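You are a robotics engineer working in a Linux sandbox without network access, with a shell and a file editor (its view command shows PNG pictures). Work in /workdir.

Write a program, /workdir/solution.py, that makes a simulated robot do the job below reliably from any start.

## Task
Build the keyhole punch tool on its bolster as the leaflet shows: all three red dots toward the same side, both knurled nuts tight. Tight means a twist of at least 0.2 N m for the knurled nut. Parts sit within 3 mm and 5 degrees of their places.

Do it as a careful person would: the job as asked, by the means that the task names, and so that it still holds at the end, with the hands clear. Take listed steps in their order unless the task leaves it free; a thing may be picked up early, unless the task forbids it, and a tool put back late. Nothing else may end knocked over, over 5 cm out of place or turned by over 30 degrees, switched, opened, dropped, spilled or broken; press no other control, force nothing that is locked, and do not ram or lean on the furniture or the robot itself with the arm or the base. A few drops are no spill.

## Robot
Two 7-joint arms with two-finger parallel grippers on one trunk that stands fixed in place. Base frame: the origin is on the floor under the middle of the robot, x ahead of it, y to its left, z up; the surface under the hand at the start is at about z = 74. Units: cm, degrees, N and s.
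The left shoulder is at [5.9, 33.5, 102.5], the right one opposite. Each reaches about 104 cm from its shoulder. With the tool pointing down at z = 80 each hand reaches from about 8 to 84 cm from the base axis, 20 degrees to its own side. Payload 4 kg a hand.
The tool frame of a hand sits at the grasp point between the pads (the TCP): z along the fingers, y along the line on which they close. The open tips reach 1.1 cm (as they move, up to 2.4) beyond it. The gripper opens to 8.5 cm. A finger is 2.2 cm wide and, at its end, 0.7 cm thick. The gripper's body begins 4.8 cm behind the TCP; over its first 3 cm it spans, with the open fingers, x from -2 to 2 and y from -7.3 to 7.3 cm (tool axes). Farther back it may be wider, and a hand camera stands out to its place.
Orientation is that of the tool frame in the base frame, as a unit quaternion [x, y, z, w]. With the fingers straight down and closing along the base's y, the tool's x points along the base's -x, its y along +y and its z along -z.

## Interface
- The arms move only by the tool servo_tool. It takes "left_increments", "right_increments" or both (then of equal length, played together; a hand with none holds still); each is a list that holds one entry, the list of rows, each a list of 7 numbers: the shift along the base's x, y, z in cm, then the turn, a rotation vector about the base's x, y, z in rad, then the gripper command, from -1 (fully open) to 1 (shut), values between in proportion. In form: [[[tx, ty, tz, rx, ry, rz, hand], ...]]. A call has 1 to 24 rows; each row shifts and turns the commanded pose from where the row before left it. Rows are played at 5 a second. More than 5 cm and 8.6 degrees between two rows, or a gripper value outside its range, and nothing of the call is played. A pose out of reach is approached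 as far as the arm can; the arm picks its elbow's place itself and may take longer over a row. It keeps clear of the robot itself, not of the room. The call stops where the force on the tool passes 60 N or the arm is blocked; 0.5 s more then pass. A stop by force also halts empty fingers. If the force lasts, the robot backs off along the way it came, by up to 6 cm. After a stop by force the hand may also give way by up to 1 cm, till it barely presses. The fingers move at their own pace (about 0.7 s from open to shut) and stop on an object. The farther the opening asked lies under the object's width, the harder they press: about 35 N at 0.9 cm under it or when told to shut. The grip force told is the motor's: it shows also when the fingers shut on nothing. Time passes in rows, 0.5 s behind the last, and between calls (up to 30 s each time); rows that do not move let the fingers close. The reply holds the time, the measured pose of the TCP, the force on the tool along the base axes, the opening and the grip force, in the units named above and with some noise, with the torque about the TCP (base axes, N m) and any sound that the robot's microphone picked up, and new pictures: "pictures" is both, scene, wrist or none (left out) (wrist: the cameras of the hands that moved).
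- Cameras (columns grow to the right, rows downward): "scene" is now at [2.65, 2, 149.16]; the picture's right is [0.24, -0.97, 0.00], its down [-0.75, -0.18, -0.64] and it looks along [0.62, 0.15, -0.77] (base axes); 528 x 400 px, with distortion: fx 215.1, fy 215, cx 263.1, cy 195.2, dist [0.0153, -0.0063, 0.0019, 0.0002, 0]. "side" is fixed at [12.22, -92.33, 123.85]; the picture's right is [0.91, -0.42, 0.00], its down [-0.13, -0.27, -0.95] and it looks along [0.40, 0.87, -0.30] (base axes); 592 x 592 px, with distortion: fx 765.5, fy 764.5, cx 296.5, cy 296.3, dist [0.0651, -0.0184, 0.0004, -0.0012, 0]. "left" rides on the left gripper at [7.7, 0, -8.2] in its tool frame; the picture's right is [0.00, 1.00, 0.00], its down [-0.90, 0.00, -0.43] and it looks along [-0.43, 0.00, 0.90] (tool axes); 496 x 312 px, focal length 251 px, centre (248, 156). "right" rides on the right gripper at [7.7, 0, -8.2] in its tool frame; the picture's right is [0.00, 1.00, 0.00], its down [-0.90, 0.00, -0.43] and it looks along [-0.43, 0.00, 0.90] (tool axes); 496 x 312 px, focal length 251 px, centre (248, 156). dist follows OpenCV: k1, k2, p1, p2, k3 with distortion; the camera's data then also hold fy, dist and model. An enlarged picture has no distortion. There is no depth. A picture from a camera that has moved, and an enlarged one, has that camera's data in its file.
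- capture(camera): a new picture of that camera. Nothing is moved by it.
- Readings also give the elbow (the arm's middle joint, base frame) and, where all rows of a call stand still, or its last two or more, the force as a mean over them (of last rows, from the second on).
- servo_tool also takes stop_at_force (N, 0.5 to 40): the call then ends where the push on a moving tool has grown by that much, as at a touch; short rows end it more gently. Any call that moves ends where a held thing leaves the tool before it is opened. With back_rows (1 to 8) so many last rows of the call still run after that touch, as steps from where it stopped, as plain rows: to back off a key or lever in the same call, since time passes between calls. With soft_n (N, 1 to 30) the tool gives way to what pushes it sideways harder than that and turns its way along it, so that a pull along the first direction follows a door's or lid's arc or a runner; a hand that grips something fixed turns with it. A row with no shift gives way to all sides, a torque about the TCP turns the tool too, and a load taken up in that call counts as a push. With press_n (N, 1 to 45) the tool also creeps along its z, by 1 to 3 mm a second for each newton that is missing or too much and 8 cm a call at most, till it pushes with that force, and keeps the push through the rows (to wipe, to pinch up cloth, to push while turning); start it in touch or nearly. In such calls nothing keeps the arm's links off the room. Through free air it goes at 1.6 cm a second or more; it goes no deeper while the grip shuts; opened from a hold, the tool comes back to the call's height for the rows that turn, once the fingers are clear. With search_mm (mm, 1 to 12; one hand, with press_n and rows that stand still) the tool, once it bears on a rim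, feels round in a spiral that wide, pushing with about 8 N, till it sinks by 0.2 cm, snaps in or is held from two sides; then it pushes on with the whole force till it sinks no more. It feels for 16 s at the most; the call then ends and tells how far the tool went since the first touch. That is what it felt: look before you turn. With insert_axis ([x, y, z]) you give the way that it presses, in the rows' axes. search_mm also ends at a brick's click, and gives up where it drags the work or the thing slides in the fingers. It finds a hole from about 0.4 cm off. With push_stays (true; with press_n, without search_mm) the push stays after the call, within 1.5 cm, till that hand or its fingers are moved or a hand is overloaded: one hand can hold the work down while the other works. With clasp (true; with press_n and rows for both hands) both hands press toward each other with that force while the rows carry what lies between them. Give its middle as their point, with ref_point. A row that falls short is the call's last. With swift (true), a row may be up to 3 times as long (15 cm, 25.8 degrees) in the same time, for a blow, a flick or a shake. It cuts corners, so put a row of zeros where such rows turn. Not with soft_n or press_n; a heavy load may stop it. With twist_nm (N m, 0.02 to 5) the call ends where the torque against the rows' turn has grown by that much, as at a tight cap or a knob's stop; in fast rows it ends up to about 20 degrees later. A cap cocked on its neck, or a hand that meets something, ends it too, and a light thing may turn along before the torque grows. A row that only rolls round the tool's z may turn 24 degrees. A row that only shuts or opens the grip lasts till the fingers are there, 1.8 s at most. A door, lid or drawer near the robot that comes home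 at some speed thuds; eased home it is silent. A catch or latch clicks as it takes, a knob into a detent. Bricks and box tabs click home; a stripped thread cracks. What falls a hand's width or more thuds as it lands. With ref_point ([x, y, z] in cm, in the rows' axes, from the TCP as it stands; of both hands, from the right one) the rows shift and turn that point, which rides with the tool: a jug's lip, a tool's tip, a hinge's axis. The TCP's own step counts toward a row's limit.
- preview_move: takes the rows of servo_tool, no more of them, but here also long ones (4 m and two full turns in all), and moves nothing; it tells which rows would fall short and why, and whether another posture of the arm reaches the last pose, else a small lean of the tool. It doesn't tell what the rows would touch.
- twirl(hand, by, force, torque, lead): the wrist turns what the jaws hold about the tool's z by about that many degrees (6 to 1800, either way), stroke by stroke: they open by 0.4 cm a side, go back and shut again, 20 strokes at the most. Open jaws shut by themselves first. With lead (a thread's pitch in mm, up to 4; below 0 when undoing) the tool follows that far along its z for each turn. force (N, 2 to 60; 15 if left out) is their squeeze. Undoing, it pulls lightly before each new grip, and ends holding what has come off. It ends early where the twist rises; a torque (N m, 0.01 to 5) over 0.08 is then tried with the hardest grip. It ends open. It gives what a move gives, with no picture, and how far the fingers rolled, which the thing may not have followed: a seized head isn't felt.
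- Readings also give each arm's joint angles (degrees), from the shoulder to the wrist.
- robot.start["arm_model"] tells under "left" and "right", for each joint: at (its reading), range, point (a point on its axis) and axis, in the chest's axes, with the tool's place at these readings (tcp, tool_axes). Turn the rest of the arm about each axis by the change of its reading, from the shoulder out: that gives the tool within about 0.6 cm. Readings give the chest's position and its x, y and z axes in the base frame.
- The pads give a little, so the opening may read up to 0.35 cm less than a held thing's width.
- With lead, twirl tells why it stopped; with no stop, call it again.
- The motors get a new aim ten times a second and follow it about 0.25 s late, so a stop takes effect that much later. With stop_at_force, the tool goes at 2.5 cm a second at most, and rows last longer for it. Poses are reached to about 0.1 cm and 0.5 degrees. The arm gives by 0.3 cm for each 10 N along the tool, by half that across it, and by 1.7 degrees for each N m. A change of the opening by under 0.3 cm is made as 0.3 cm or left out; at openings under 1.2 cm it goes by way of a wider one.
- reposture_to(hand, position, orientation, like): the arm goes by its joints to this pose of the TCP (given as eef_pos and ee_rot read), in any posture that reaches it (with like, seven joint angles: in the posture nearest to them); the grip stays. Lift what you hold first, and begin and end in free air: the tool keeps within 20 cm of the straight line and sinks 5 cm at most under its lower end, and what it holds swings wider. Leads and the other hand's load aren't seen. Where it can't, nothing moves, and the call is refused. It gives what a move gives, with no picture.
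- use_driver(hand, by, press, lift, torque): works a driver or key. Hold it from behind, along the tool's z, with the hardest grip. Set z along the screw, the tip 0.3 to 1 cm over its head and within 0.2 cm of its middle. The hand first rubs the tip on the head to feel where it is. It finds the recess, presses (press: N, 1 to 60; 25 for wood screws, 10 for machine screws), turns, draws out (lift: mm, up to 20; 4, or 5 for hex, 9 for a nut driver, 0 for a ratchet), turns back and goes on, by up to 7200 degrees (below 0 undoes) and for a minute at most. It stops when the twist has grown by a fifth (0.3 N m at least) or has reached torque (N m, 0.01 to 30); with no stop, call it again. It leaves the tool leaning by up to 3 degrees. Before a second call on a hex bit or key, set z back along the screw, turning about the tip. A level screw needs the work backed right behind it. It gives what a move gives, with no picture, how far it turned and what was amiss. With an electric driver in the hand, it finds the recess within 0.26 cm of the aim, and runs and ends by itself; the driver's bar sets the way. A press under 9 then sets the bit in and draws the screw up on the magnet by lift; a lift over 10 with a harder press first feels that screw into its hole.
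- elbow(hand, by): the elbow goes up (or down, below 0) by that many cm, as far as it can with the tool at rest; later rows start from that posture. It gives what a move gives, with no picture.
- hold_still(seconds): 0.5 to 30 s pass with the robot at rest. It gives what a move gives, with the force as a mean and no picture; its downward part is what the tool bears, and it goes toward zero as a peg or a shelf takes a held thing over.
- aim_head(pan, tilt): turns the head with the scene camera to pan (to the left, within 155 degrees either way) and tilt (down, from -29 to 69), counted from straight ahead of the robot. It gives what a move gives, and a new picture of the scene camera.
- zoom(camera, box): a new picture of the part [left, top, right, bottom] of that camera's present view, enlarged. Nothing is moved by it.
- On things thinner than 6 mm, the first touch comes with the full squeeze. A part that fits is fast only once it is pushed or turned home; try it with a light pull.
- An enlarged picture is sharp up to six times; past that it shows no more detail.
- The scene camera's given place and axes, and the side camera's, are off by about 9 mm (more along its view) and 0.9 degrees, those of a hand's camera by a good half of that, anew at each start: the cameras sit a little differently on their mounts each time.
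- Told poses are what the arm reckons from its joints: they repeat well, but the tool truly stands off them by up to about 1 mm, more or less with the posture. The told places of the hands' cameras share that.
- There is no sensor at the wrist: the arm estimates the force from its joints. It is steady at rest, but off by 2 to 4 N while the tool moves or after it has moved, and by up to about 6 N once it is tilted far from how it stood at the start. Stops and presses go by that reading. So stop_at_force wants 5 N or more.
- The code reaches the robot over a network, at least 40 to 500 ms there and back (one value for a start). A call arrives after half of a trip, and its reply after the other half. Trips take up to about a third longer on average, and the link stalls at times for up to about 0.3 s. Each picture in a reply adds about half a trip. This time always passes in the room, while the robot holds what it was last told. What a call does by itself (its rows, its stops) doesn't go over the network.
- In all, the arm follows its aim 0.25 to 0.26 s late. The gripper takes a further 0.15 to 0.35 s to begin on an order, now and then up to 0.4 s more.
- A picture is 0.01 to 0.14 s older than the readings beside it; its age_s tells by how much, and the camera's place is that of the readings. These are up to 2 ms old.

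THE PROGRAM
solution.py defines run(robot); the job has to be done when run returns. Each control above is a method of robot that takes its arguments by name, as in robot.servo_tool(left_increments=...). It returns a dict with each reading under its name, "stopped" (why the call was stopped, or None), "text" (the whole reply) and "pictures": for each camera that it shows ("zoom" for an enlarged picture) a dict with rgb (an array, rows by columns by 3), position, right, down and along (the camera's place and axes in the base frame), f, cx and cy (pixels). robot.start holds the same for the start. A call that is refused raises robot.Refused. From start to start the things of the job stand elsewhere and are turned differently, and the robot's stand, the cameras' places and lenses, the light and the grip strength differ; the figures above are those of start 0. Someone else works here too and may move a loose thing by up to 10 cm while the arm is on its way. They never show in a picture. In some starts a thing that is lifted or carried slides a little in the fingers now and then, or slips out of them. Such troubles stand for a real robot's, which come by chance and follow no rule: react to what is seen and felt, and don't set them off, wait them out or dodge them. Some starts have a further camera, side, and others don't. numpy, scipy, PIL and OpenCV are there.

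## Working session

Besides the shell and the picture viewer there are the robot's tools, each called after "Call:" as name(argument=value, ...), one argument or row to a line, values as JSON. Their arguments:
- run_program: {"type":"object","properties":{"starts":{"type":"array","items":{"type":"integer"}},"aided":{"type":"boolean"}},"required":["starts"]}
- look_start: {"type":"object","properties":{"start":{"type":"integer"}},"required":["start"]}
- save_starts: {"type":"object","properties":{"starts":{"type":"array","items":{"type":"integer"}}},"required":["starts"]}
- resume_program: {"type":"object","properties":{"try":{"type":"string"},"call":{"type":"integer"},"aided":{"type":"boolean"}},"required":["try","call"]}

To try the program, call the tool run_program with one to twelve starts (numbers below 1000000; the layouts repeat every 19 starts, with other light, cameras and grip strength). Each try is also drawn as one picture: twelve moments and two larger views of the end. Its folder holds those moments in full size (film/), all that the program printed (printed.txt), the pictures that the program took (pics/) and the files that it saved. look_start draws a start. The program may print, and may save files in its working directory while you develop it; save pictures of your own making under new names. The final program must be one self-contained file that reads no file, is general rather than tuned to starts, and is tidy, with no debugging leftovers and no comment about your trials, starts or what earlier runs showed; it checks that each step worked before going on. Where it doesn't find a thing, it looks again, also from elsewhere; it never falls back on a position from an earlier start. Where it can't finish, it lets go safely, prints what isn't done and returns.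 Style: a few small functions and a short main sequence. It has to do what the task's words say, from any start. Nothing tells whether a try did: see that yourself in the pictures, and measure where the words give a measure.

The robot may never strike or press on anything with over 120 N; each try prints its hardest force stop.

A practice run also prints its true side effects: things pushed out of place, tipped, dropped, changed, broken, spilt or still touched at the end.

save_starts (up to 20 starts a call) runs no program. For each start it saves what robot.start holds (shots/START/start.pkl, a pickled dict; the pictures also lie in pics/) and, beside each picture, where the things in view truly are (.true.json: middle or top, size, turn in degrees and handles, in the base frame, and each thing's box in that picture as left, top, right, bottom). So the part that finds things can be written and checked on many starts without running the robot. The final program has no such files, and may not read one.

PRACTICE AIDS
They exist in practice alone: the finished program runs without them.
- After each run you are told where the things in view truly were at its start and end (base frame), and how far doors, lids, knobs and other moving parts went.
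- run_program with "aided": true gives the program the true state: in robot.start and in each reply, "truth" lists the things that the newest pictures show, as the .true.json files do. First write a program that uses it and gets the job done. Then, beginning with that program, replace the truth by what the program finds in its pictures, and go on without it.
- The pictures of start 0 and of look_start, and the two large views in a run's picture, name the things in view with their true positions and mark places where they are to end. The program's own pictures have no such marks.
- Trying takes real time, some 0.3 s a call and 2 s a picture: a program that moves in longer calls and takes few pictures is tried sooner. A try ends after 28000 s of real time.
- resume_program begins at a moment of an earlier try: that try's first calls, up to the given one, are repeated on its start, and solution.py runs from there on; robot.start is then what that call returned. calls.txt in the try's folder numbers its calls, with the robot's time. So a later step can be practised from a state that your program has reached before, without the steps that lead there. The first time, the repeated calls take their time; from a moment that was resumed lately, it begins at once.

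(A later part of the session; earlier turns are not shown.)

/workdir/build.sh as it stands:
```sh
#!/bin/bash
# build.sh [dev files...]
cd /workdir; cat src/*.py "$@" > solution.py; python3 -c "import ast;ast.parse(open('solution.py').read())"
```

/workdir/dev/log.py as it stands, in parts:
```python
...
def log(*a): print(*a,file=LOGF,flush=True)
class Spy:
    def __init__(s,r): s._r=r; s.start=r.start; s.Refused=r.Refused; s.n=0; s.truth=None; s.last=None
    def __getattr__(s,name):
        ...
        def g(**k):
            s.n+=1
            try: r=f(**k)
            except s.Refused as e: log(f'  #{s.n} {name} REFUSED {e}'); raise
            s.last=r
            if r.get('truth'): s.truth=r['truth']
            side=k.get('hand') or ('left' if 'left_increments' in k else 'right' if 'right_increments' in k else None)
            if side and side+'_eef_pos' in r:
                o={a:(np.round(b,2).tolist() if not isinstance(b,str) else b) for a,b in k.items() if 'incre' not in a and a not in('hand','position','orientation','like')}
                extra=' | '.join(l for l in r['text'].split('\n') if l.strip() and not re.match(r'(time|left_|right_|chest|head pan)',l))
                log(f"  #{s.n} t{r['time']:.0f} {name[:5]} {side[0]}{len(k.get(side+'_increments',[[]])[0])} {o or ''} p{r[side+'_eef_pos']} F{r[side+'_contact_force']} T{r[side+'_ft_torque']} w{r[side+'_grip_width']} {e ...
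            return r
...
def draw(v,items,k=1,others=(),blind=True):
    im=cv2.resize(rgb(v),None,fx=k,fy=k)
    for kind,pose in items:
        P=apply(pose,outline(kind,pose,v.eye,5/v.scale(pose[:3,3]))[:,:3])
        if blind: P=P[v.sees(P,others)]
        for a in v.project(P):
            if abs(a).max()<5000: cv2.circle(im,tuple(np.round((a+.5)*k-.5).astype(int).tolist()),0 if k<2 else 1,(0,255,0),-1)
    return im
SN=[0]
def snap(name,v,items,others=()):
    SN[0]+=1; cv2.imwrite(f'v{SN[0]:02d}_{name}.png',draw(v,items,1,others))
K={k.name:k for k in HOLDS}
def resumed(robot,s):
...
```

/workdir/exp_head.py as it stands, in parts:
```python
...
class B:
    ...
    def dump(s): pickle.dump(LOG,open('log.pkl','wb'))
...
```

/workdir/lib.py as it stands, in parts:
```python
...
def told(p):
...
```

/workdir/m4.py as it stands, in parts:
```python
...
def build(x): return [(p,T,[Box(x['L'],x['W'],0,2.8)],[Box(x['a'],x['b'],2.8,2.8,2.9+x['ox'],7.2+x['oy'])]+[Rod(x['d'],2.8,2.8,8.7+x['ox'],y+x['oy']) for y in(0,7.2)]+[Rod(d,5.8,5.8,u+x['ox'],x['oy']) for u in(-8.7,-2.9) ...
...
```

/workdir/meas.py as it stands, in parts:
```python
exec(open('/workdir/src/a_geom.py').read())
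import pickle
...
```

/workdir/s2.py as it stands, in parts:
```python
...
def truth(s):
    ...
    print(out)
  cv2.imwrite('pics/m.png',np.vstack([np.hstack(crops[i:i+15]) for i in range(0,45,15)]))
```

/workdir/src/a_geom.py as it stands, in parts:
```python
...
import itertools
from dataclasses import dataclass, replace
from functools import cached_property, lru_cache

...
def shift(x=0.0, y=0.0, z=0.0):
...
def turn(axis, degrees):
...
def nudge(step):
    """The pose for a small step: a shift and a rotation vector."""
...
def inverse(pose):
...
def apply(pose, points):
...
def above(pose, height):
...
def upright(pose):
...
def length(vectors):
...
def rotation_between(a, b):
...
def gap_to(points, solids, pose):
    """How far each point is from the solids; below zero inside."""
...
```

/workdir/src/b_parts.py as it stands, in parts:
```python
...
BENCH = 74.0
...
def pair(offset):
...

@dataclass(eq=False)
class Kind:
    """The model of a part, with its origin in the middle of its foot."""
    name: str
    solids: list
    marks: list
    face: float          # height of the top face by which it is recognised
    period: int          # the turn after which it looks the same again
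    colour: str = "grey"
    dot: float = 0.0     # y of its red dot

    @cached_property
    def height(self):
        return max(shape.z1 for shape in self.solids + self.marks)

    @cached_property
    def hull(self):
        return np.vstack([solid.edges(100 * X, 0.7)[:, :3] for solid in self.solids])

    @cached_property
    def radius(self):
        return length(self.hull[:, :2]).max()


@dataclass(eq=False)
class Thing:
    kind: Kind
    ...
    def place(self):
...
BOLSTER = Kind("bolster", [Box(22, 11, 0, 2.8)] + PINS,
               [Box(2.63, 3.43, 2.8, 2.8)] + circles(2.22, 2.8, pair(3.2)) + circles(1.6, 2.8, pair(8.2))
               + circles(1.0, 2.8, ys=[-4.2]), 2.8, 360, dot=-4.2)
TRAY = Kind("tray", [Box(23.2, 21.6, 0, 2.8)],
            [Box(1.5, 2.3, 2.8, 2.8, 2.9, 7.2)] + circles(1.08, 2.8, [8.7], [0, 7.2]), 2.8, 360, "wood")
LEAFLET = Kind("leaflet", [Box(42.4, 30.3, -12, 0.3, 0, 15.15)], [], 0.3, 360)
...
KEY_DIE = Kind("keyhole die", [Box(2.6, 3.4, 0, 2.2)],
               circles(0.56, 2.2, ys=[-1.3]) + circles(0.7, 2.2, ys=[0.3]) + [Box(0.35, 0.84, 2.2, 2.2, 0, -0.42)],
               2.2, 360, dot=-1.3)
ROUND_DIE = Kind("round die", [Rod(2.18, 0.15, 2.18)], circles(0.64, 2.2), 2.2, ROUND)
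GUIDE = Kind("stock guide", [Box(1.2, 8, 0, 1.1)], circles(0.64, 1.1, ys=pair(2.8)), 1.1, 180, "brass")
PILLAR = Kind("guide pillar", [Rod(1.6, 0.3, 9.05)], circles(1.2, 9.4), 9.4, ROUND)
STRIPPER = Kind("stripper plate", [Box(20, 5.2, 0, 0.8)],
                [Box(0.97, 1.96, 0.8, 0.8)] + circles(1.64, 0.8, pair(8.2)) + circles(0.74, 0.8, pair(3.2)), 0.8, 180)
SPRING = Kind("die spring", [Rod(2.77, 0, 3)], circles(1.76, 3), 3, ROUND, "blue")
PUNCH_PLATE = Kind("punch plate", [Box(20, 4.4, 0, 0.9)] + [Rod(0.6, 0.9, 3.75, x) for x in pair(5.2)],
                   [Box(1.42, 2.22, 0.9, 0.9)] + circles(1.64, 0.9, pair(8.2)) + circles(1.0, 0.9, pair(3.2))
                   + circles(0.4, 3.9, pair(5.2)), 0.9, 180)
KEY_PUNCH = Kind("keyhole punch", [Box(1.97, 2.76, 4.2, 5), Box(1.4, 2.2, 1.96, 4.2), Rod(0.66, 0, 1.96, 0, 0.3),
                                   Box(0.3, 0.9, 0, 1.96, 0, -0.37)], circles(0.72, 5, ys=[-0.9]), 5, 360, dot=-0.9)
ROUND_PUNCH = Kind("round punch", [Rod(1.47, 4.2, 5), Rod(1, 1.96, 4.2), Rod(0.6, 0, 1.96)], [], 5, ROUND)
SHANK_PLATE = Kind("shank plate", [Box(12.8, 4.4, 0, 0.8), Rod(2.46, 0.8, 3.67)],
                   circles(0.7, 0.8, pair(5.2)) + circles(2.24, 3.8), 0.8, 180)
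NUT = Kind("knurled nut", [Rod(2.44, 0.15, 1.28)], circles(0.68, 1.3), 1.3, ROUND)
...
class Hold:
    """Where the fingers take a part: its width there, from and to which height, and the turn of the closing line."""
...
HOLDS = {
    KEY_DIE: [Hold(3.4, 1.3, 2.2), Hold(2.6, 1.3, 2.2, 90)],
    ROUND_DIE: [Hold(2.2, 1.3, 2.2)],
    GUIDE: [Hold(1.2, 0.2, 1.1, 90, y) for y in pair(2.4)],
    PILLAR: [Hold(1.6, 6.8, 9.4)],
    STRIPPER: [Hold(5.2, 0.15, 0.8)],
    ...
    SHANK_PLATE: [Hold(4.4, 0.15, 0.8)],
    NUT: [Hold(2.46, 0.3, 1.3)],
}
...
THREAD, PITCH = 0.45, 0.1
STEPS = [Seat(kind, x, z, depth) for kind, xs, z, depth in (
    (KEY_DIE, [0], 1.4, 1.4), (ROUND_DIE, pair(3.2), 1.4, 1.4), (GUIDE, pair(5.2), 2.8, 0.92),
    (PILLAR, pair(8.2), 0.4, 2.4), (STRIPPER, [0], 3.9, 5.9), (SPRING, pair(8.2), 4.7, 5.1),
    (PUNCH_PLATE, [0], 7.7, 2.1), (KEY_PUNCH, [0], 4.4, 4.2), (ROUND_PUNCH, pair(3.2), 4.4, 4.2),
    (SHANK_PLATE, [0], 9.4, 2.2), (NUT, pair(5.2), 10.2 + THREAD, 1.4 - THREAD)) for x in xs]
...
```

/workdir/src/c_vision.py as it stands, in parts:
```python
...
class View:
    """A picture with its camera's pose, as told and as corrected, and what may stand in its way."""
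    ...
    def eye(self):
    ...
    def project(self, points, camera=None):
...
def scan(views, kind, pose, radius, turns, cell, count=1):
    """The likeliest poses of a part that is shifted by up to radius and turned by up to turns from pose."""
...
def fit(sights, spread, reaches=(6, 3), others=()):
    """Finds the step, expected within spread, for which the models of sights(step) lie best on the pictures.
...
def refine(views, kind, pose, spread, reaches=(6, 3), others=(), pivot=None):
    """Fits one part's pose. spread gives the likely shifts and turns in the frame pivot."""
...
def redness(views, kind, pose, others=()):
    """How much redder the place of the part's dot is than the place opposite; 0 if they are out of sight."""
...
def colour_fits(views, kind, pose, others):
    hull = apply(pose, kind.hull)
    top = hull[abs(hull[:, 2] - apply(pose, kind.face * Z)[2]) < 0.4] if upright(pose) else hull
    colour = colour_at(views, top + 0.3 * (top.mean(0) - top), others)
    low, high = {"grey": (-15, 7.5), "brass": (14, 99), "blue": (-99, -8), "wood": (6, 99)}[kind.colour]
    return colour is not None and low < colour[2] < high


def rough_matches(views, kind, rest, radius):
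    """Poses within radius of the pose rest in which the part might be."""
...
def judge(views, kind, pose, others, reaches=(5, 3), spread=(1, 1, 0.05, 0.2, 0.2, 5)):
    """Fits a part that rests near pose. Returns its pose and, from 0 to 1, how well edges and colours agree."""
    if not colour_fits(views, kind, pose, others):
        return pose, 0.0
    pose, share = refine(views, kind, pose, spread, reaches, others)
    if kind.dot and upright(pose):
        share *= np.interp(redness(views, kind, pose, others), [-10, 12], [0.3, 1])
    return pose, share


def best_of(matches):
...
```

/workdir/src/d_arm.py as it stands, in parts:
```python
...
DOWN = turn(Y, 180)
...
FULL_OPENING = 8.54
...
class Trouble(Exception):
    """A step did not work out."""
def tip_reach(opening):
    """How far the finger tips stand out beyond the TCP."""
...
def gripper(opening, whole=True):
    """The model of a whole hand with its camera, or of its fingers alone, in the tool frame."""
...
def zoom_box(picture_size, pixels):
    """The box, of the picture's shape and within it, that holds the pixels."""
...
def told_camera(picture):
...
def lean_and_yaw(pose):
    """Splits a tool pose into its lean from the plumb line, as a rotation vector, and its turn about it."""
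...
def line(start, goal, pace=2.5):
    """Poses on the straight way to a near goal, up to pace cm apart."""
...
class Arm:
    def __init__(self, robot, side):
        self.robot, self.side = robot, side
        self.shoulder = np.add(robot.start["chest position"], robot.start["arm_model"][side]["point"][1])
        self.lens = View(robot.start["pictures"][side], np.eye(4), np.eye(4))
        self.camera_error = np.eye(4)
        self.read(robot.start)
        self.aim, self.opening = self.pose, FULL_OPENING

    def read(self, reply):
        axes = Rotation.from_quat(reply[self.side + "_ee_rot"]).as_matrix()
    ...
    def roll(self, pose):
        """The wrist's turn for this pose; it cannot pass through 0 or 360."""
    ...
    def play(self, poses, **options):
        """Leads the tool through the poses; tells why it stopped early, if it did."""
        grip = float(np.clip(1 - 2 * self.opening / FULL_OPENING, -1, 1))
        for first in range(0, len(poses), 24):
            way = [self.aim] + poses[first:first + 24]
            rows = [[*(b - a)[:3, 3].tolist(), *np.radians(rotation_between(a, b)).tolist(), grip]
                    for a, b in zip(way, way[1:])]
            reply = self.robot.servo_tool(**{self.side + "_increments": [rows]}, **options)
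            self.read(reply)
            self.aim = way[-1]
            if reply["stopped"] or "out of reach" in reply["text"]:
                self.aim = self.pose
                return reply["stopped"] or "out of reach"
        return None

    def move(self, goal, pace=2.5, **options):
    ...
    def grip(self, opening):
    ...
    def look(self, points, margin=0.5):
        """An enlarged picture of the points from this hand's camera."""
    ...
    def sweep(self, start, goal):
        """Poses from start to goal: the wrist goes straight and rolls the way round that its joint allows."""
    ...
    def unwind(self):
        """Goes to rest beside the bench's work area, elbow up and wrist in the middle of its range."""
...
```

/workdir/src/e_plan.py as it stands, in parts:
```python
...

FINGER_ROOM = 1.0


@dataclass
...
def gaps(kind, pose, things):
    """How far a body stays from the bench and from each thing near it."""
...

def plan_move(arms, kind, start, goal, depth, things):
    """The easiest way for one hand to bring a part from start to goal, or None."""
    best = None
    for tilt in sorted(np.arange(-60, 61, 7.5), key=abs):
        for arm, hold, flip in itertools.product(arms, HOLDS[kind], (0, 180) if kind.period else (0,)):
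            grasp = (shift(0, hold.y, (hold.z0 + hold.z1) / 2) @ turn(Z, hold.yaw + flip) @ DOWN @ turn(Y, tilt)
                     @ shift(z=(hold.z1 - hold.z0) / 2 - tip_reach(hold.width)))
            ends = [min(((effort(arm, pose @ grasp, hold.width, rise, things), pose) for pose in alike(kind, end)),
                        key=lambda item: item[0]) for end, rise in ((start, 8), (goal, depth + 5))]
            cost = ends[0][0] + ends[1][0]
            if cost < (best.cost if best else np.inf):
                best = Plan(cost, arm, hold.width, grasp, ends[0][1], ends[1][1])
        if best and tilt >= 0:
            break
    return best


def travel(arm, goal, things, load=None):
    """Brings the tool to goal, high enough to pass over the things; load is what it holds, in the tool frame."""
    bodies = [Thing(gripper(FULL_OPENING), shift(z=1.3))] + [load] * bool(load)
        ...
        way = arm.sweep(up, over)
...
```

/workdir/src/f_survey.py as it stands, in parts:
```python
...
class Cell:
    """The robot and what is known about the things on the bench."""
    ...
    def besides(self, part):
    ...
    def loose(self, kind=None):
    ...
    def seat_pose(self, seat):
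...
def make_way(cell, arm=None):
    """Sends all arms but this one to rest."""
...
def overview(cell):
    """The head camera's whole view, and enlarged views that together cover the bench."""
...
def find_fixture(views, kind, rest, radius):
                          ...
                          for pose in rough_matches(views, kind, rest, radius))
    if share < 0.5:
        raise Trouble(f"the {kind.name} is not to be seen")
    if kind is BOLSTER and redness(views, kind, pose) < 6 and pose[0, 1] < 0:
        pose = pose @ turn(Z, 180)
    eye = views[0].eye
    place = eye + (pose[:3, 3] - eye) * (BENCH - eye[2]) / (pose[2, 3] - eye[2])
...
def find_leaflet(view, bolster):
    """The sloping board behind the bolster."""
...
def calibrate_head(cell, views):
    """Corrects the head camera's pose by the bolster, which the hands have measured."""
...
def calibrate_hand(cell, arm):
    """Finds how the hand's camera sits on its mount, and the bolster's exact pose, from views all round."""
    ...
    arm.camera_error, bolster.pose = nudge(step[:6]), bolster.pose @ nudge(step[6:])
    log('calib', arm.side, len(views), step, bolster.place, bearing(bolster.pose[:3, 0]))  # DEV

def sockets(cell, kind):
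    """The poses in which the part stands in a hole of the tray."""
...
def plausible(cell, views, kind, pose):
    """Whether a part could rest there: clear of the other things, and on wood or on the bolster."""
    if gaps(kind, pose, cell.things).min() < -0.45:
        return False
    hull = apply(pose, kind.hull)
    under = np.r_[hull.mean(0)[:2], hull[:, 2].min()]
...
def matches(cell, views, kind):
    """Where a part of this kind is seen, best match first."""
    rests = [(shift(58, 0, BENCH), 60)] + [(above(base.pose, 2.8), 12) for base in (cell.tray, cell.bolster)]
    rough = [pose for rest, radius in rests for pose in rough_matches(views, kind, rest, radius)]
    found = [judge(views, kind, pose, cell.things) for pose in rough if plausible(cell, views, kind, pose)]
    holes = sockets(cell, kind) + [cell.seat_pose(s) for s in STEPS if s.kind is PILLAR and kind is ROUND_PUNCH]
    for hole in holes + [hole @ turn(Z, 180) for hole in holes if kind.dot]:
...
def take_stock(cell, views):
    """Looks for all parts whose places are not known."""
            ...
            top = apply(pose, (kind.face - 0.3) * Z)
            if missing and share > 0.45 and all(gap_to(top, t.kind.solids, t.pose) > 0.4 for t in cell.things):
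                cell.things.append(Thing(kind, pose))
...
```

```bash
cd /workdir; grep -o "'head pan, tilt'.*" runs/011*/log.txt; python3 - <<'E'
s=open('src/f_survey.py').read()
s=s.replace('''    if share < 0.5:
        raise Trouble(f"the {kind.name} is not to be seen")
    if kind is BOLSTER and redness(views, kind, pose) < 6 and pose[0, 1] < 0:
        pose = pose @ turn(Z, 180)
''','''    if share < 0.35:
        raise Trouble(f"the {kind.name} is not to be seen")
''')
s=s.replace('''    log('calib', arm''','''    if redness(views, BOLSTER, bolster.pose) < 0:
        bolster.pose = bolster.pose @ turn(Z, 180)
    log('calib', arm''')
s=s.replace('''    rests = [(shift(58, 0, BENCH), 60)] + [(above(base.pose, 2.8), 12) for base in (cell.tray, cell.bolster)]
    rough = [pose for rest, radius in rests for pose in rough_matches(views, kind, rest, radius)]
    found = [judge(views, kind, pose, cell.things) for pose in rough if plausible(cell, views, kind, pose)]
''','''    rests = [(shift(58, 0, BENCH), 60, 1), (above(cell.tray.pose, TRAY.face), 12, 1 if kind.height < 3.5 else 0.8),
             (above(cell.bolster.pose, BOLSTER.face), 12, 0.7)]
    found = []
    for rest, radius, likelihood in rests:
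        for pose in rough_matches(views, kind, rest, radius):
            if plausible(cell, views, kind, pose):
                pose, share = judge(views, kind, pose, cell.things)
                found.append((pose, share * likelihood))
''')
s=s.replace("    if gaps(kind, pose, cell.things).min() < -0.45:","    if not colour_fits(views, kind, pose, cell.things) or gaps(kind, pose, cell.things).min() < -0.45:")
s=s.replace("share > 0.45 and all(","share > 0.42 and all(")
s+='''

def survey(cell):
    """Finds the fixed things, calibrates the cameras on the bolster and finds the parts."""
    for arm in cell.arms:
        arm.unwind()
    whole, tiles = overview(cell)
    cell.bolster = find_fixture(tiles, BOLSTER, shift(58, 0, BENCH), 35)
    cell.things = [cell.bolster, find_leaflet(whole, cell.bolster)]
    for arm in cell.arms:
        make_way(cell, arm)
        calibrate_hand(cell, arm)
    calibrate_head(cell, tiles)
    whole, tiles = overview(cell)
    cell.tray = find_fixture(tiles, TRAY, shift(58, 0, BENCH), 50)
    cell.things = [cell.bolster, cell.tray, find_leaflet(whole, cell.bolster)]
    take_stock(cell, tiles)


def look_again(cell):
    """Forgets the parts that have left their places and looks for them."""
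    tiles = overview(cell)[1]
    for part in cell.loose():
        pose, share = refine(tiles, part.kind, part.pose, (0.2, 0.2, 0.05, 0.2, 0.2, 1), (3,), cell.besides(part))
        if share < 0.3:
            cell.things.remove(part)
    take_stock(cell, tiles)
'''
open('src/f_survey.py','w').write(s)
s=open('src/c_vision.py').read()
s=s.replace('''    if not colour_fits(views, kind, pose, others):
        return pose, 0.0
''','').replace("how well edges and colours agree","how well its edges and its dot agree").replace('"grey": (-15, 7.5)','"grey": (-20, 8.5)').replace(', "wood": (6, 99)','')
open('src/c_vision.py','w').write(s)
s=open('src/b_parts.py').read()
s=s.replace(', 2.8, 360, "wood")',', 2.8, 360)').replace("Hold(2.46, 0.3, 1.3)","Hold(2.46, 0.35, 1.3)").replace("1.3, 2.2","1.5, 2.2")
open('src/b_parts.py','w').write(s)
s=open('src/d_arm.py').read()
s=s.replace("        self.aim, self.opening = self.pose, FULL_OPENING\n","        self.aim, self.opening = self.pose, FULL_OPENING\n        self.load = None  # what the fingers hold, as a thing in the tool frame\n")
s=s.replace('''            if reply["stopped"] or "out of reach" in reply["text"]:
                self.aim = self.pose
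                return reply["stopped"] or "out of reach"
''','''            stopped = reply["stopped"] or "out of reach" in reply["text"]
            if stopped or "press_n" in options:
                self.aim = self.pose
            if self.load and (self.width < self.opening + 0.25 or "left the tool" in str(stopped)):
                name, self.load = self.load.kind.name, None
                raise Trouble(f"the {name} slipped out of the fingers")
            if stopped:
                return True
''').replace("        return None\n","        return False\n").replace("tells why it stopped early, if it did","tells whether it was stopped on the way")
open('src/d_arm.py','w').write(s)
s=open('src/e_plan.py').read()
a=s.index("def travel(")
s=s[:a]+'''def travel(arm, goal, things):
    """Brings the tool to goal, high enough for the hand and its load to pass over everything."""
    bodies = [Thing(gripper(round(max(arm.opening, arm.width), 1)), np.eye(4))] + [arm.load] * bool(arm.load)
    for height in np.arange(BENCH + 10, BENCH + 36, 1.5):
        up, over = (above(pose, max(0, height - pose[2, 3])) for pose in (arm.aim, goal))
        way = arm.sweep(up, over)
        rooms = (gaps(body.kind, pose @ body.pose, things) for pose in way for body in bodies)
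        if all(room[0] > 6.5 and room.min() > 1.8 for room in rooms):
            break
    if arm.play(line(arm.aim, up) + way + line(over, goal) + [goal] * 2):
        raise Trouble("the arm was held up on its way")
    if abs(arm.joints[2]) > 35:
        arm.read(arm.robot.elbow(hand=arm.side, by=20))
        arm.play([arm.aim] * 2)
'''
open('src/e_plan.py','w').write(s)
E
cat > src/g_steps.py <<'E'


# ---------------------------------------------------------------- handling

TIGHT = 0.4  # N m, twice what is asked, since the twist is only estimated


def look_closely(cell, part, plan):
    """Brings the open fingers just over the part and measures its pose from there."""
    arm, kind, others = plan.arm, part.kind, cell.besides(part)
    make_way(cell, arm)
    arm.opening = FULL_OPENING
    travel(arm, above(plan.start @ plan.grasp, 8), cell.things)
    view = arm.look(apply(plan.start, kind.hull), 2.5)
    pose, share = best_of(judge([view], kind, pose, others)
                          for pose in [plan.start] + scan([view], kind, plan.start, 1.5, 10, 0.06, 3))
    log('look1', (pose - plan.start)[:3, 3], rotation_between(plan.start, pose), round(share, 2)); p1 = pose  # DEV
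    snap('look1', view, [(kind, pose)], others)  # DEV
    if share > 0.4:
        arm.opening = min(plan.width + FINGER_ROOM, FULL_OPENING)
        arm.move(above(pose @ plan.grasp, 4))
        view = arm.look(apply(pose, kind.hull))
        pose, share = judge([view], kind, pose, others, spread=(0.2, 0.2, 0.03, 0.2, 0.2, 2))
        log('look2', (pose - p1)[:3, 3], rotation_between(p1, pose), round(share, 2), pose[:3, 3])  # DEV
        snap('look2', view, [(kind, pose)], others)  # DEV
    if share <= 0.4:
        cell.misses.append(part.place)
        raise Trouble(f"the {kind.name} is not where it was seen")
    part.pose = pose


def pick(cell, part, plan):
    """Takes the part and lifts it a little."""
    arm = plan.arm
    look_closely(cell, part, plan)
    grasp = part.pose @ plan.grasp
    if not feel_down(arm, grasp):
        raise Trouble(f"the fingers met something beside the {part.kind.name}")
    arm.grip(plan.width - 1)
    if abs(arm.width - plan.width) > 0.4:
        raise Trouble(f"the fingers missed the {part.kind.name}")
    off = (inverse(arm.pose) @ grasp)[:3, 3]
    arm.load = Thing(part.kind, shift(off[0], 0, off[2]) @ inverse(plan.grasp))
    arm.move(above(arm.aim, 3.5), 1)


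def feel_down(arm, goal, beyond=0.0):
    """Lowers the tool gently until it bears on something; tells whether it got down to goal."""
    for _ in range(2):
        arm.move(above(goal, -beyond), 0.4, stop_at_force=8)
        if arm.pose[2, 3] < goal[2, 3] + 0.2:
            return True
    return False


def correction(arm, things, around, others):
    """The small move that lays the things, as one body, on what the hand sees around these points."""
    view, pivot = arm.look(around, 4), shift(*around.mean(0))

    def moved(step):
        return pivot @ nudge(step) @ inverse(pivot)

    step, share = fit(lambda s: [(view, view.pose, t.kind, moved(s) @ t.pose) for t in things],
                      (0.2, 0.2, 0.05, 0.1, 0.1, 0.7), (5, 3), [t for t in others if t not in things])
    log('base', step, round(share, 2)); snap('base', view, [(t.kind, moved(step) @ t.pose) for t in things], [t for t in others if t not in things])  # DEV
    return moved(step * (share > 0.3))


def measure_load(arm):
    """Finds how the part sits in the fingers by now."""
    kind, expected = arm.load.kind, arm.pose @ arm.load.pose
    view, pads = arm.look(apply(expected, kind.hull), 0.8), arm.pose @ shift(z=1.8)
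    expected = arm.pose @ arm.load.pose
    pose, share = refine([view], kind, expected, (0.1, 0.04, 0.04, 0.4, 1, 0.4), pivot=pads)
    slid = best_of(refine([view], kind, pads @ shift(x, 0, z) @ turn(Y, pitch) @ inverse(pads) @ expected,
                          (0.5, 0.04, 0.5, 0.4, 8, 0.4), (10, 6, 3), pivot=pads)
                   for x, z, pitch in itertools.product((-0.4, 0, 0.4), (0, 0.4), (-12, 0, 12)))
    for nm, (p, sh) in (('held', (pose, share)), ('  slid?', slid)): h = inverse(arm.pose) @ p; log(nm, (h - arm.load.pose)[:3, 3], rotation_between(arm.load.pose, h), round(sh, 2))  # DEV
    if slid[1] > share + 0.08:
        pose, share = slid
    snap('held', view, [(kind, pose)], [], arm.pose, expected)  # DEV
    arm.load.pose = inverse(arm.pose) @ pose


def work_in(arm, goal, depth):
    """Slides the load into its seat, feeling round for the opening where it catches; tells whether it is home."""
    arm.move(above(goal, depth + 0.4), 1, stop_at_force=10)
    if feel_down(arm, goal, 0.3):
        return True
    for circle in (2, 4) if depth else ():
        arm.play([arm.aim] * 3, press_n=12, search_mm=circle, insert_axis=[0, 0, -1])
        log('searched', (arm.pose - goal)[:3, 3])  # DEV
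        if arm.pose[2, 3] < goal[2, 3] + 0.25:
            return True
    return False


def put(cell, arm, part, place, depth, base):
    """Sets the held part down at place, in or on base, and lets go; tells whether it got there."""
    others = cell.besides(part)
    for _ in range(3):
        travel(arm, above(place @ inverse(arm.load.pose), depth + 2), others)
        measure_load(arm)
        load = Thing(part.kind, arm.pose @ arm.load.pose)
        target = correction(arm, [base], apply(place, part.kind.hull), others + [load]) @ place if base else place
        goal = target @ inverse(arm.load.pose)
        if work_in(arm, goal, depth):
            log('home', (arm.pose - goal)[:3, 3])  # DEV
            part.pose = target
            let_go(arm, max(depth, part.kind.height) + 3)
            return True
        arm.move(above(arm.aim, goal[2, 3] + depth + 2 - arm.aim[2, 3]), 1)
    return False


def let_go(arm, rise):
    arm.load = None
    arm.grip(min(max(arm.width + 0.8, arm.opening), FULL_OPENING))
    arm.move(above(arm.aim, rise), 1.5)


def transfer(cell, part, plan, depth, base):
    """Moves the part as planned. If it does not go in, it is put back; if it gets lost, its place is forgotten."""
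    try:
        pick(cell, part, plan)
        if not put(cell, plan.arm, part, plan.goal, depth, base):
            raise Trouble(f"the {part.kind.name} does not go into its place")
    except Trouble:
        cell.things.remove(part)
        put_back(cell, plan.arm, part)
        raise


def put_back(cell, arm, part):
    """Empties the hand after a mishap and lifts it clear."""
    with suppress(Trouble):
        if arm.load:
            sunk = BENCH + 0.2 < part.place[2] < BENCH + 0.6 and upright(part.pose)
            if put(cell, arm, part, part.pose, 2.5 * sunk, None):
                return
            feel_down(arm, part.pose @ inverse(arm.load.pose))
    let_go(arm, 6)


def set_aside(cell, part):
    """Stands the part where both hands can get at it."""
    others = cell.besides(part)
    holes = sockets(cell, part.kind)
    spots = holes or [shift(x, y, BENCH) @ turn(Z, yaw) for x in (48, 42, 54) for y in (0, 6, -6, 12, -12, 18, -18)
                      for yaw in (90, 0)]
    for spot in spots:
        room = [gaps(part.kind, spot, [t])[1:] for t in others if not (holes and t is cell.tray)]
        if np.concatenate(room + [[9]]).min() > (1 if holes else 2.9):
            plan = plan_move(cell.arms, part.kind, part.pose, spot, 2.5 * bool(holes), others)
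            if plan:
                log('--- aside', part.kind.name, spot[:3, 3], plan.arm.side, round(plan.cost, 1))  # DEV
                return transfer(cell, part, plan, 2.5 * bool(holes), cell.tray if holes else None)
    cell.misses.append(part.place)
    cell.things.remove(part)
    raise Trouble(f"no hand can get at the {part.kind.name}")


def check_seated(cell, arm, part):
    """Looks whether the part sits in its place, if need be from a second side."""
    others = cell.besides(part)
    for _ in range(2):
        view = arm.look(apply(part.pose, part.kind.hull), 1)
        pose, share = judge([view], part.kind, part.pose, others, spread=(0.15, 0.15, 0.03, 0.3, 0.3, 1))
        log('done', (pose - part.pose)[:3, 3], rotation_between(part.pose, pose), round(share, 2)); snap('done', view, [(part.kind, pose)], others)  # DEV
        if share > 0.3 and length(pose[:3, 3] - part.place) < 0.35:
            part.fitted = True
            return
        arm.move(above(arm.aim, 2) @ turn(Z, 70 * np.sign(arm.roll(arm.aim) - 180)))
    cell.things.remove(part)
    raise Trouble(f"the {part.kind.name} does not sit in its place")


def install(cell, seat):
    """One step of the leaflet."""
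    for part in cell.loose():
        if gap_to(part.place, BOLSTER.solids, cell.bolster.pose) < 0.3:
            set_aside(cell, part)
    goal = cell.seat_pose(seat)
    if not cell.loose(seat.kind):
        raise Trouble(f"no {seat.kind.name} is to be seen")
    part = max(cell.loose(seat.kind), key=lambda part: part.place @ (goal[:3, 3] - cell.bolster.place))
    plan = plan_move(cell.arms, seat.kind, part.pose, goal, seat.depth, cell.besides(part))
    if not plan:
        set_aside(cell, part)
        plan = plan_move(cell.arms, seat.kind, part.pose, goal, seat.depth, cell.besides(part))
    if not plan:
        raise Trouble(f"no hand can bring the {seat.kind.name} to its place")
    log('=====', seat.kind.name, seat.x, plan.arm.side, round(plan.cost, 1), plan.width, 'lean', round(length(lean_and_yaw(plan.goal @ plan.grasp)[0])))  # DEV
    base = next((t for t in cell.things if t.kind is PUNCH_PLATE and t.fitted), cell.bolster)
    transfer(cell, part, plan, seat.depth, base)
    check_seated(cell, plan.arm, part)
    part.pose = plan.goal


def turn_nut(cell, nut, limit):
    """Screws the nut down until it is tight, by limit degrees at most. Returns how far the fingers turned."""
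    others = cell.besides(nut)
    plan = plan_move(cell.arms, NUT, nut.pose, nut.pose, 0, others, tilts=[0])
    if not plan:
        raise Trouble("no hand can get at a nut")
    arm, turned, stopped = plan.arm, 0, None
    make_way(cell, arm)
    arm.opening = plan.width + FINGER_ROOM
    travel(arm, above(plan.start @ plan.grasp, 5), cell.things)
    plate = next(thing for thing in others if thing.kind is PUNCH_PLATE)
    if not feel_down(arm, correction(arm, [nut, plate], apply(nut.pose, NUT.hull), others) @ plan.start @ plan.grasp):
        stopped = "the fingers met something"
    while turned < limit - 10 and not stopped:
        reply = cell.robot.twirl(hand=arm.side, by=min(limit - turned, 1800), lead=10 * PITCH, torque=TIGHT)
        arm.read(reply)
        turned, stopped = turned + max(reply["fingers rolled"], 10), reply["stopped"]
    log('nut', nut.place, arm.side, turned, stopped)  # DEV
    arm.aim, arm.opening = arm.pose, max(arm.width, arm.opening)
    arm.move(above(arm.aim, 5), 1.5)
    bottom = cell.seat_pose(STEPS[-1])[2, 3] - THREAD
    nut.pose = above(nut.pose, max(-turned / 360 * PITCH, bottom - nut.place[2]))
    if stopped and "rose to the torque" not in stopped:
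        raise Trouble(f"a nut could not be turned: {stopped}")
    return turned if stopped else np.inf


def tighten(cell):
    """Runs both nuts down, so that the shank plate stays level, then tightens them in turn until neither gives."""
    nuts = [thing for thing in cell.things if thing.kind is NUT]
    slack = nuts[0].place[2] - cell.seat_pose(STEPS[-1])[2, 3] + THREAD
    if slack > PITCH:
        turn_nut(cell, nuts[0], 360 * slack / PITCH - 180)
    turns = [np.inf]
    for nut in nuts[::-1] * 4:
        turns.append(turn_nut(cell, nut, 1980 if len(turns) == 1 else 720))
        if turns[-1] < 100 and turns[-2] < np.inf:
            return
    raise Trouble("the nuts do not get tight")


# ---------------------------------------------------------------- the job


def persist(cell, step):
    """Does a step; after a mishap it looks at the bench anew and tries again."""
    for tries_left in reversed(range(6)):
        try:
            return step(cell)
        except Trouble as trouble:
            log('TROUBLE', trouble)  # DEV
            if not tries_left:
                raise
            if cell.tray:
                look_again(cell)


def run(robot):
    robot = Spy(robot)  # DEV
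    cell = Cell(robot)
    steps = [("finding the parts", survey)]
    steps += [(seat.kind.name, partial(install, seat=seat)) for seat in STEPS] + [("tightening the nuts", tighten)]
    try:
        while steps:
            persist(cell, steps[0][1])
            steps.pop(0)
            save(cell, len(steps))  # DEV
    except (Trouble, robot.Refused) as trouble:
        print(f"Stopped, as {trouble}. Not done: {', '.join(name for name, _ in steps)}.")
    with suppress(Trouble, robot.Refused):
        make_way(cell)
    final(cell)  # DEV
E
python3 - <<'E'
s=open('/workdir/src/e_plan.py').read()
s=s.replace("def plan_move(arms, kind, start, goal, depth, things):","def plan_move(arms, kind, start, goal, depth, things, tilts=TILTS):").replace("for tilt in sorted(np.arange(-60, 61, 7.5), key=abs):","for tilt in tilts:").replace("FINGER_ROOM = 1.0\n","FINGER_ROOM = 1.0\nTILTS = sorted(np.arange(-60, 61, 7.5), key=abs)\n")
open('/workdir/src/e_plan.py','w').write(s)
s=open('/workdir/src/a_geom.py').read()
s=s.replace("from dataclasses","from contextlib import suppress\nfrom dataclasses").replace("cached_property, lru_cache","cached_property, lru_cache, partial")
open('/workdir/src/a_geom.py','w').write(s)
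s=open('/workdir/dev/log.py').read()
a=s.index("def snap("); b=s.index("K={")
s=s[:a]+'''def snap(name,v,items,others=(),*extra):
    SN[0]+=1; cv2.imwrite(f'v{SN[0]:03d}_{name}.jpg',draw(v,items,496//v.size[0],others)); log(f'   [v{SN[0]:03d} call {SPY[0].n}]')
    with open('views.pkl','ab') as f: pickle.dump(dict(n=SN[0],name=name,call=SPY[0].n,pose=v.pose,told=v.told,items=[(k.name,p) for k,p in items],others=[(t.kind.name,t.pose) for t in others],fingers=[(2*abs(b.kind.solids[0].y)-.75,b.pose) for b in v.blinds],extra=extra),f)
SPY=[None]
def save(cell,left):
    pickle.dump(([(t.kind.name,t.pose,t.fitted) for t in cell.things],[a.camera_error for a in cell.arms],cell.head_error,left),open(f'state{cell.robot.n}.pkl','wb'))
def final(cell):
    if not cell.bolster: return
    p=cell.robot.capture(camera='scene')['pictures']['scene']; v=View(p,told_camera(p),cell.head_error)
    p=cell.robot.zoom(camera='scene',box=zoom_box(v.size,v.project(cell.bolster.place[None]+5*Z)))['pictures']['zoom']; cv2.imwrite('final.png',p['rgb'][...,::-1])
    log('END')
'''+s[b:]
s=s.replace("s.truth=None; s.last=None","s.truth=None; s.last=None; SPY[0]=s").replace("0 if k<2 else 1","0")
s=s.replace("K={k.name:k for k in HOLDS}","K={k.name:k for k in [*HOLDS,BOLSTER,TRAY,LEAFLET]}")
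s=s.replace("r'(time|left_|right_|chest|head pan)',l))","r'(time|left_|right_|chest|head pan|(left|right) joints allow)',l)); extra=re.sub('; the commanded pose[^|]*','',extra).replace('the force on the tool changed by as much as was asked','FORCE')")
open('/workdir/dev/log.py','w').write(s)
E
./build.sh dev/log.py
cat > s5.py <<'E'
# offline planning check over all layouts
from s2 import *
class R: pass
for s in range(int(sys.argv[1]),19,2):
    r=R(); r.start=pickle.load(open(f'shots/{s}/start.pkl','rb')); c=Cell(r); TT=truth(s)
    kd=[t for t in TT if t.kind is KEY_DIE][0]; c.tray=Thing(TRAY,kd.pose@shift(-2.9,7.2,-2.8))
    p=r.start['pictures']['scene']; V=[View(p,told(p),np.eye(4))]
    g=shift(*c.tray.place)@shift(1,25.5)@turn(Z,-90)
    dt=refine(V,TRAY,c.tray.pose,[2,2,.01,.01,.01,2],(6,4,3))[0][:3,3]-c.tray.place
    b=best_of(refine(V,BOLSTER,shift(x,y)@g,[2,2,.01,.01,.01,1],(5,3)) for x in(-4,-2,0,2,4) for y in(-3,0,3))[0]
    c.bolster=Thing(BOLSTER,shift(*(b[:3,3]-dt)[:2],74)@turn(Z,-90))
    c.things=[c.bolster,c.tray,Thing(LEAFLET,shift(23,-2,0)@shift(*c.bolster.place)@turn(Z,-90)@turn(X,60))]+TT+[Thing(NUT,c.tray.pose@shift(2.9,0,2.8))]
    out=[f'{s} {c.bolster.place[:2].round()}']; t0=time.time()
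    def transfer(cell,part,plan,depth,base):
        l=round(length(lean_and_yaw(plan.goal@plan.grasp)[0])); aside=base is None or base is cell.tray
        if l or aside or plan.cost>6: out.append(f"{part.kind.name}{'ASIDE' if aside else ''}:{plan.arm.side[0]}{l}/{plan.cost:.0f}")
        part.pose=plan.goal
    import lib; lib.transfer=transfer; lib.check_seated=lambda c,a,p:setattr(p,'fitted',True)
    for seat in STEPS:
        try: install(c,seat)
        except Trouble as e: out.append('!!'+str(e))
    print(' '.join(out),round(time.time()-t0),flush=True)
E
export OMP_NUM_THREADS=1; python3 s5.py 0 > /tmp/a & python3 s5.py 1 > /tmp/b; wait; cat /tmp/a /tmp/b
```

```text
'head pan, tilt', 'fingers rolled', 'strokes', 'truth', 'pictures'] None
0 [68. 14.] keyhole die:l7/4 guide pillar:l15/3 guide pillar:r15/3 die spring:l7/2 keyhole punch:l7/6 round punchASIDE:l22/5 !!no hand can bring the round punch to its place round punchASIDE:r0/0 !!no hand can bring the round punch to its place !!no hand can get at the shank plate knurled nut:l15/5 knurled nut:l15/5 14
2 [ 58. -10.] round punchASIDE:r7/2 5
4 [58.  9.] guide pillar:r7/2 die spring:l7/2 keyhole punchASIDE:r30/8 shank plate:l7/4 knurled nut:r7/3 3
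6 [57.  4.] keyhole punch:r7/5 round punchASIDE:r15/3 round punchASIDE:r7/2 7
8 [69. 15.] !!no hand can get at the punch plate !!no hand can get at the stock guide guide pillar:l15/3 guide pillar:r15/3 die spring:l7/2 die spring:l7/2 !!no punch plate is to be seen shank plate:l7/3 knurled nut:l15/5 knurled nut:l15/5 9
10 [62.  9.] !!no hand can get at the stock guide guide pillar:r15/3 die spring:l7/2 keyhole punch:l7/5 round punchASIDE:l22/5 !!no hand can bring the round punch to its place round punchASIDE:r0/0 !!no hand can bring the round punch to its place knurled nut:r15/5 18
12 [58.  4.] !!no hand can get at the stock guide stock guide:r7/9 die spring:r7/2 round punchASIDE:r7/2 15
14 [ 61. -10.] stripper plate:l7/3 !!no hand can get at the shank plate 8
16 [58. 10.] guide pillar:r7/2 knurled nut:r7/3 2
18 [58.  5.] stock guide:r7/7 !!no hand can get at the stock guide guide pillar:r7/2 die spring:r7/2 round punchASIDE:r15/4 round punchASIDE:r7/2 13
1 [65.  4.] round dieASIDE:r0/0 stock guide:l7/8 guide pillar:r15/3 guide pillar:r7/2 die spring:r15/3 keyhole punch:r7/5 round punchASIDE:r22/5 !!no hand can bring the round punch to its place knurled nut:r15/5 8
3 [56.  5.] !!no hand can get at the stock guide round punchASIDE:r15/3 10
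5 [60.  5.] stock guide:l7/7 guide pillar:r7/2 die spring:r7/2 round punchASIDE:r15/3 knurled nut:r7/3 6
7 [61.  4.] !!no hand can get at the stock guide guide pillar:r7/2 !!no hand can get at the stripper plate keyhole punchASIDE:r37/9 round punchASIDE:r22/5 !!no hand can bring the round punch to its place round punchASIDE:r15/4 knurled nut:r7/3 19
9 [62.  5.] !!no hand can get at the stock guide stock guide:r7/8 !!no stock guide is to be seen guide pillar:r7/2 die spring:r7/2 round punchASIDE:r22/5 !!no hand can bring the round punch to its place shank plate:l7/3 knurled nut:r7/3 25
11 [63. -6.] stock guide:r7/8 !!no hand can get at the stock guide punch plate:l7/4 keyhole punchASIDE:r53/12 round punchASIDE:r22/5 shank plate:l7/4 16
13 [66. -5.] !!no hand can get at the stock guide guide pillar:r7/2 die spring:r7/2 punch plate:l7/4 round punchASIDE:r22/5 !!no hand can get at the shank plate 31
15 [58.  5.] !!no hand can get at the stock guide guide pillar:r7/2 round punchASIDE:r7/2 12
17 [62.  1.] round punchASIDE:r0/0 stock guide:l7/7 guide pillar:r7/2 guide pillar:r7/2 die spring:r7/2 knurled nut:r7/3 3
```

```bash
cd /workdir; python3 - <<'E'
s=open('src/e_plan.py').read()
a=s.index("            grasp = (shift(0, hold.y"); b=s.index("            ends = [")
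s=s[:a]+"            grasp = grasp_pose(hold, flip, tilt)\n"+s[b:]
s=s.replace('''def plan_move(''','''def grasp_pose(hold, flip, tilt):
    """The tool's pose on the part. Tilted about their closing line, the fingers take it with their lower corners."""
    side = np.sign(tilt)
    corner = shift(hold.x, hold.y, hold.z) @ turn(Z, hold.yaw + flip) @ DOWN @ shift(-side * max(0, 1.1 - abs(tilt) / 30))
    return corner @ turn(Y, tilt) @ shift(1.1 * side, 0, -tip_reach(hold.width))


def plan_move(''')
open('src/e_plan.py','w').write(s)
s=open('src/b_parts.py').read()
a=s.index("@dataclass\nclass Hold"); b=s.index("@dataclass\nclass Seat")
s=s[:a]+'''@dataclass
class Hold:
    """Where the fingers take a part: its width there, the height of their tips and the turn of their closing line."""
    width: float
    z: float
    yaw: float = 0.0
    x: float = 0.0
    y: float = 0.0


HOLDS = {
    KEY_DIE: [Hold(3.4, 1.5), Hold(2.6, 1.5, 90)],
    ROUND_DIE: [Hold(2.2, 1.5)],
    GUIDE: [Hold(1.2, 0.2, 90, y=y) for y in pair(2.6)],
    PILLAR: [Hold(1.6, 6.8)],
    STRIPPER: [Hold(5.2, 0.15)],
    SPRING: [Hold(2.8, 1.0)],
    PUNCH_PLATE: [Hold(4.4, 0.15)],
    KEY_PUNCH: [Hold(2.8, 4.28), Hold(2.0, 4.28, 90)],
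    ROUND_PUNCH: [Hold(1.5, 4.28)],
    SHANK_PLATE: [Hold(4.4, 0.15)] + [Hold(2.46, 1.8, yaw) for yaw in range(0, 180, 45)],
    NUT: [Hold(2.46, 0.35)],
}


'''+s[b:]
open('src/b_parts.py','w').write(s)
E
sed -i "s/if l or aside or plan.cost>6/if l>8 or aside or plan.cost>8/" s5.py
export OMP_NUM_THREADS=1; python3 s5.py 0 > /tmp/a & python3 s5.py 1 > /tmp/b; wait; cat /tmp/a /tmp/b
```

```text
0 [68. 14.] guide pillar:l15/4 guide pillar:r15/3 round punch:l30/8 round punch:r22/8 shank plate:l15/3 knurled nut:l15/4 knurled nut:l15/4 4
2 [ 58. -10.] 2
4 [58.  9.] keyhole punch:r52/14 3
6 [57.  4.] round punch:r15/5 3
8 [69. 15.] !!no hand can get at the punch plate !!no hand can get at the stock guide guide pillar:l15/4 guide pillar:r15/3 !!no punch plate is to be seen knurled nut:l15/4 knurled nut:l15/4 9
10 [62.  9.] stock guide:r15/9 guide pillar:r15/3 round punch:l15/6 knurled nut:r15/4 3
12 [58.  4.] stock guide:l15/8 3
14 [ 61. -10.] 2
16 [58. 10.] 3
18 [58.  5.] !!no hand can get at the stock guide round punch:r22/6 10
1 [65.  4.] guide pillar:r15/3 die spring:r15/3 round punch:r22/7 knurled nut:r15/4 4
3 [56.  5.] !!no hand can get at the stock guide round punch:r15/5 8
5 [60.  5.] round punch:r15/6 3
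7 [61.  4.] stock guide:l15/9 !!no hand can get at the stripper plate keyhole punchASIDE:r45/11 round punch:r22/7 round punch:r15/6 10
9 [62.  5.] !!no hand can get at the stock guide !!no stock guide is to be seen die spring:r15/3 round punch:r22/7 21
11 [63. -6.] stock guide:r15/8 keyhole punch:r52/13 round punch:r30/8 3
13 [66. -5.] stock guide:r15/9 round punch:r30/8 3
15 [58.  5.] stock guide:l15/8 3
17 [62.  1.] round punchASIDE:r0/0 3
```

```bash
cd /workdir; cat > t7.py <<'E'
from s2 import *
B={8:(69,15),18:(58,5),3:(56,5),7:(61,4),9:(62,5),4:(58,9),11:(63,-6),0:(68,14.5)}
ims=[]
for s,b in B.items():
    TT=truth(s); kd=[t for t in TT if t.kind is KEY_DIE][0]
    T=[Thing(TRAY,kd.pose@shift(-2.9,7.2,-2.8)),Thing(BOLSTER,shift(*b,74)@turn(Z,-90)),Thing(LEAFLET,shift(b[0]+23,b[1]-2,74)@turn(Z,-90)@turn(X,60))]+TT
    im=np.full((260,390,3),255,np.uint8)
    for t in T:
        for p in apply(t.pose,t.kind.hull): cv2.circle(im,(int(200-p[1]*3.6),int(360-p[0]*3.6)),0,(0,0,200) if t.kind is GUIDE else (0,0,0),-1)
    for y in(-33.5,33.5): cv2.circle(im,(int(200-y*3.6),int(360-5.9*3.6)),int(71.5*3.6),(0,180,0))
    cv2.putText(im,str(s),(5,20),0,.7,(255,0,0),2); ims.append(im)
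cv2.imwrite('pics/m.png',np.vstack([np.hstack(ims[:4]),np.hstack(ims[4:])]))
E
python3 t7.py
```

```text
(no output)
```

View /workdir/pics/m.png

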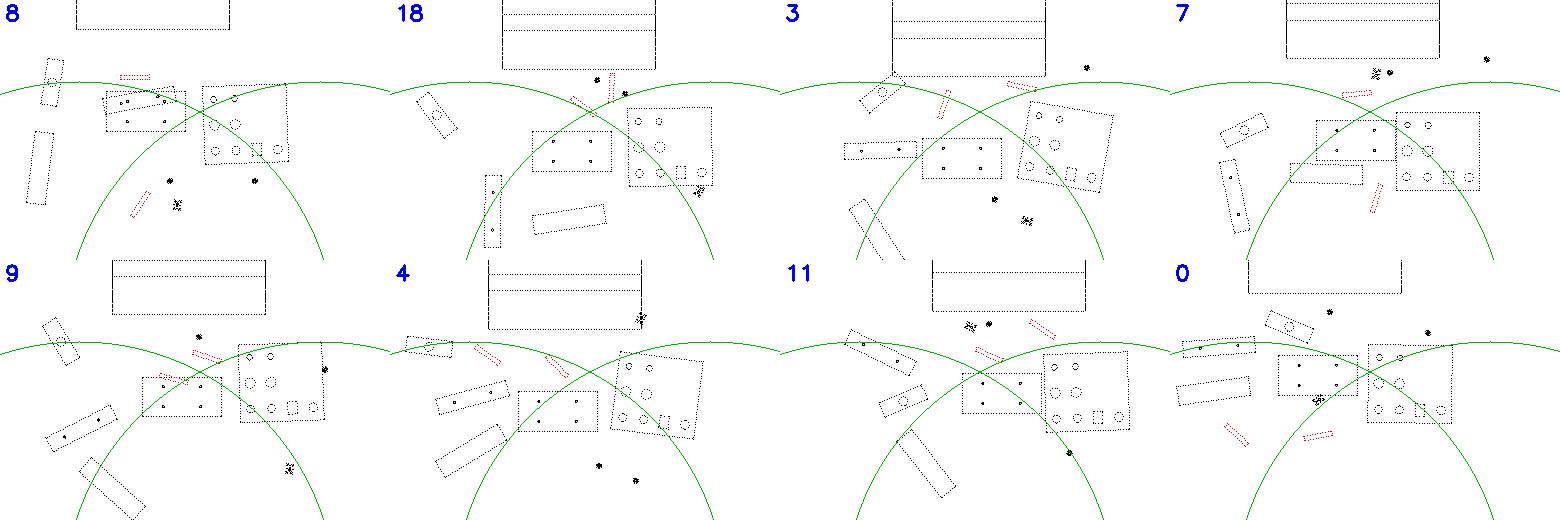

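```bash
cd /workdir; ./build.sh dev/log.py
```

```text
(no output)
```

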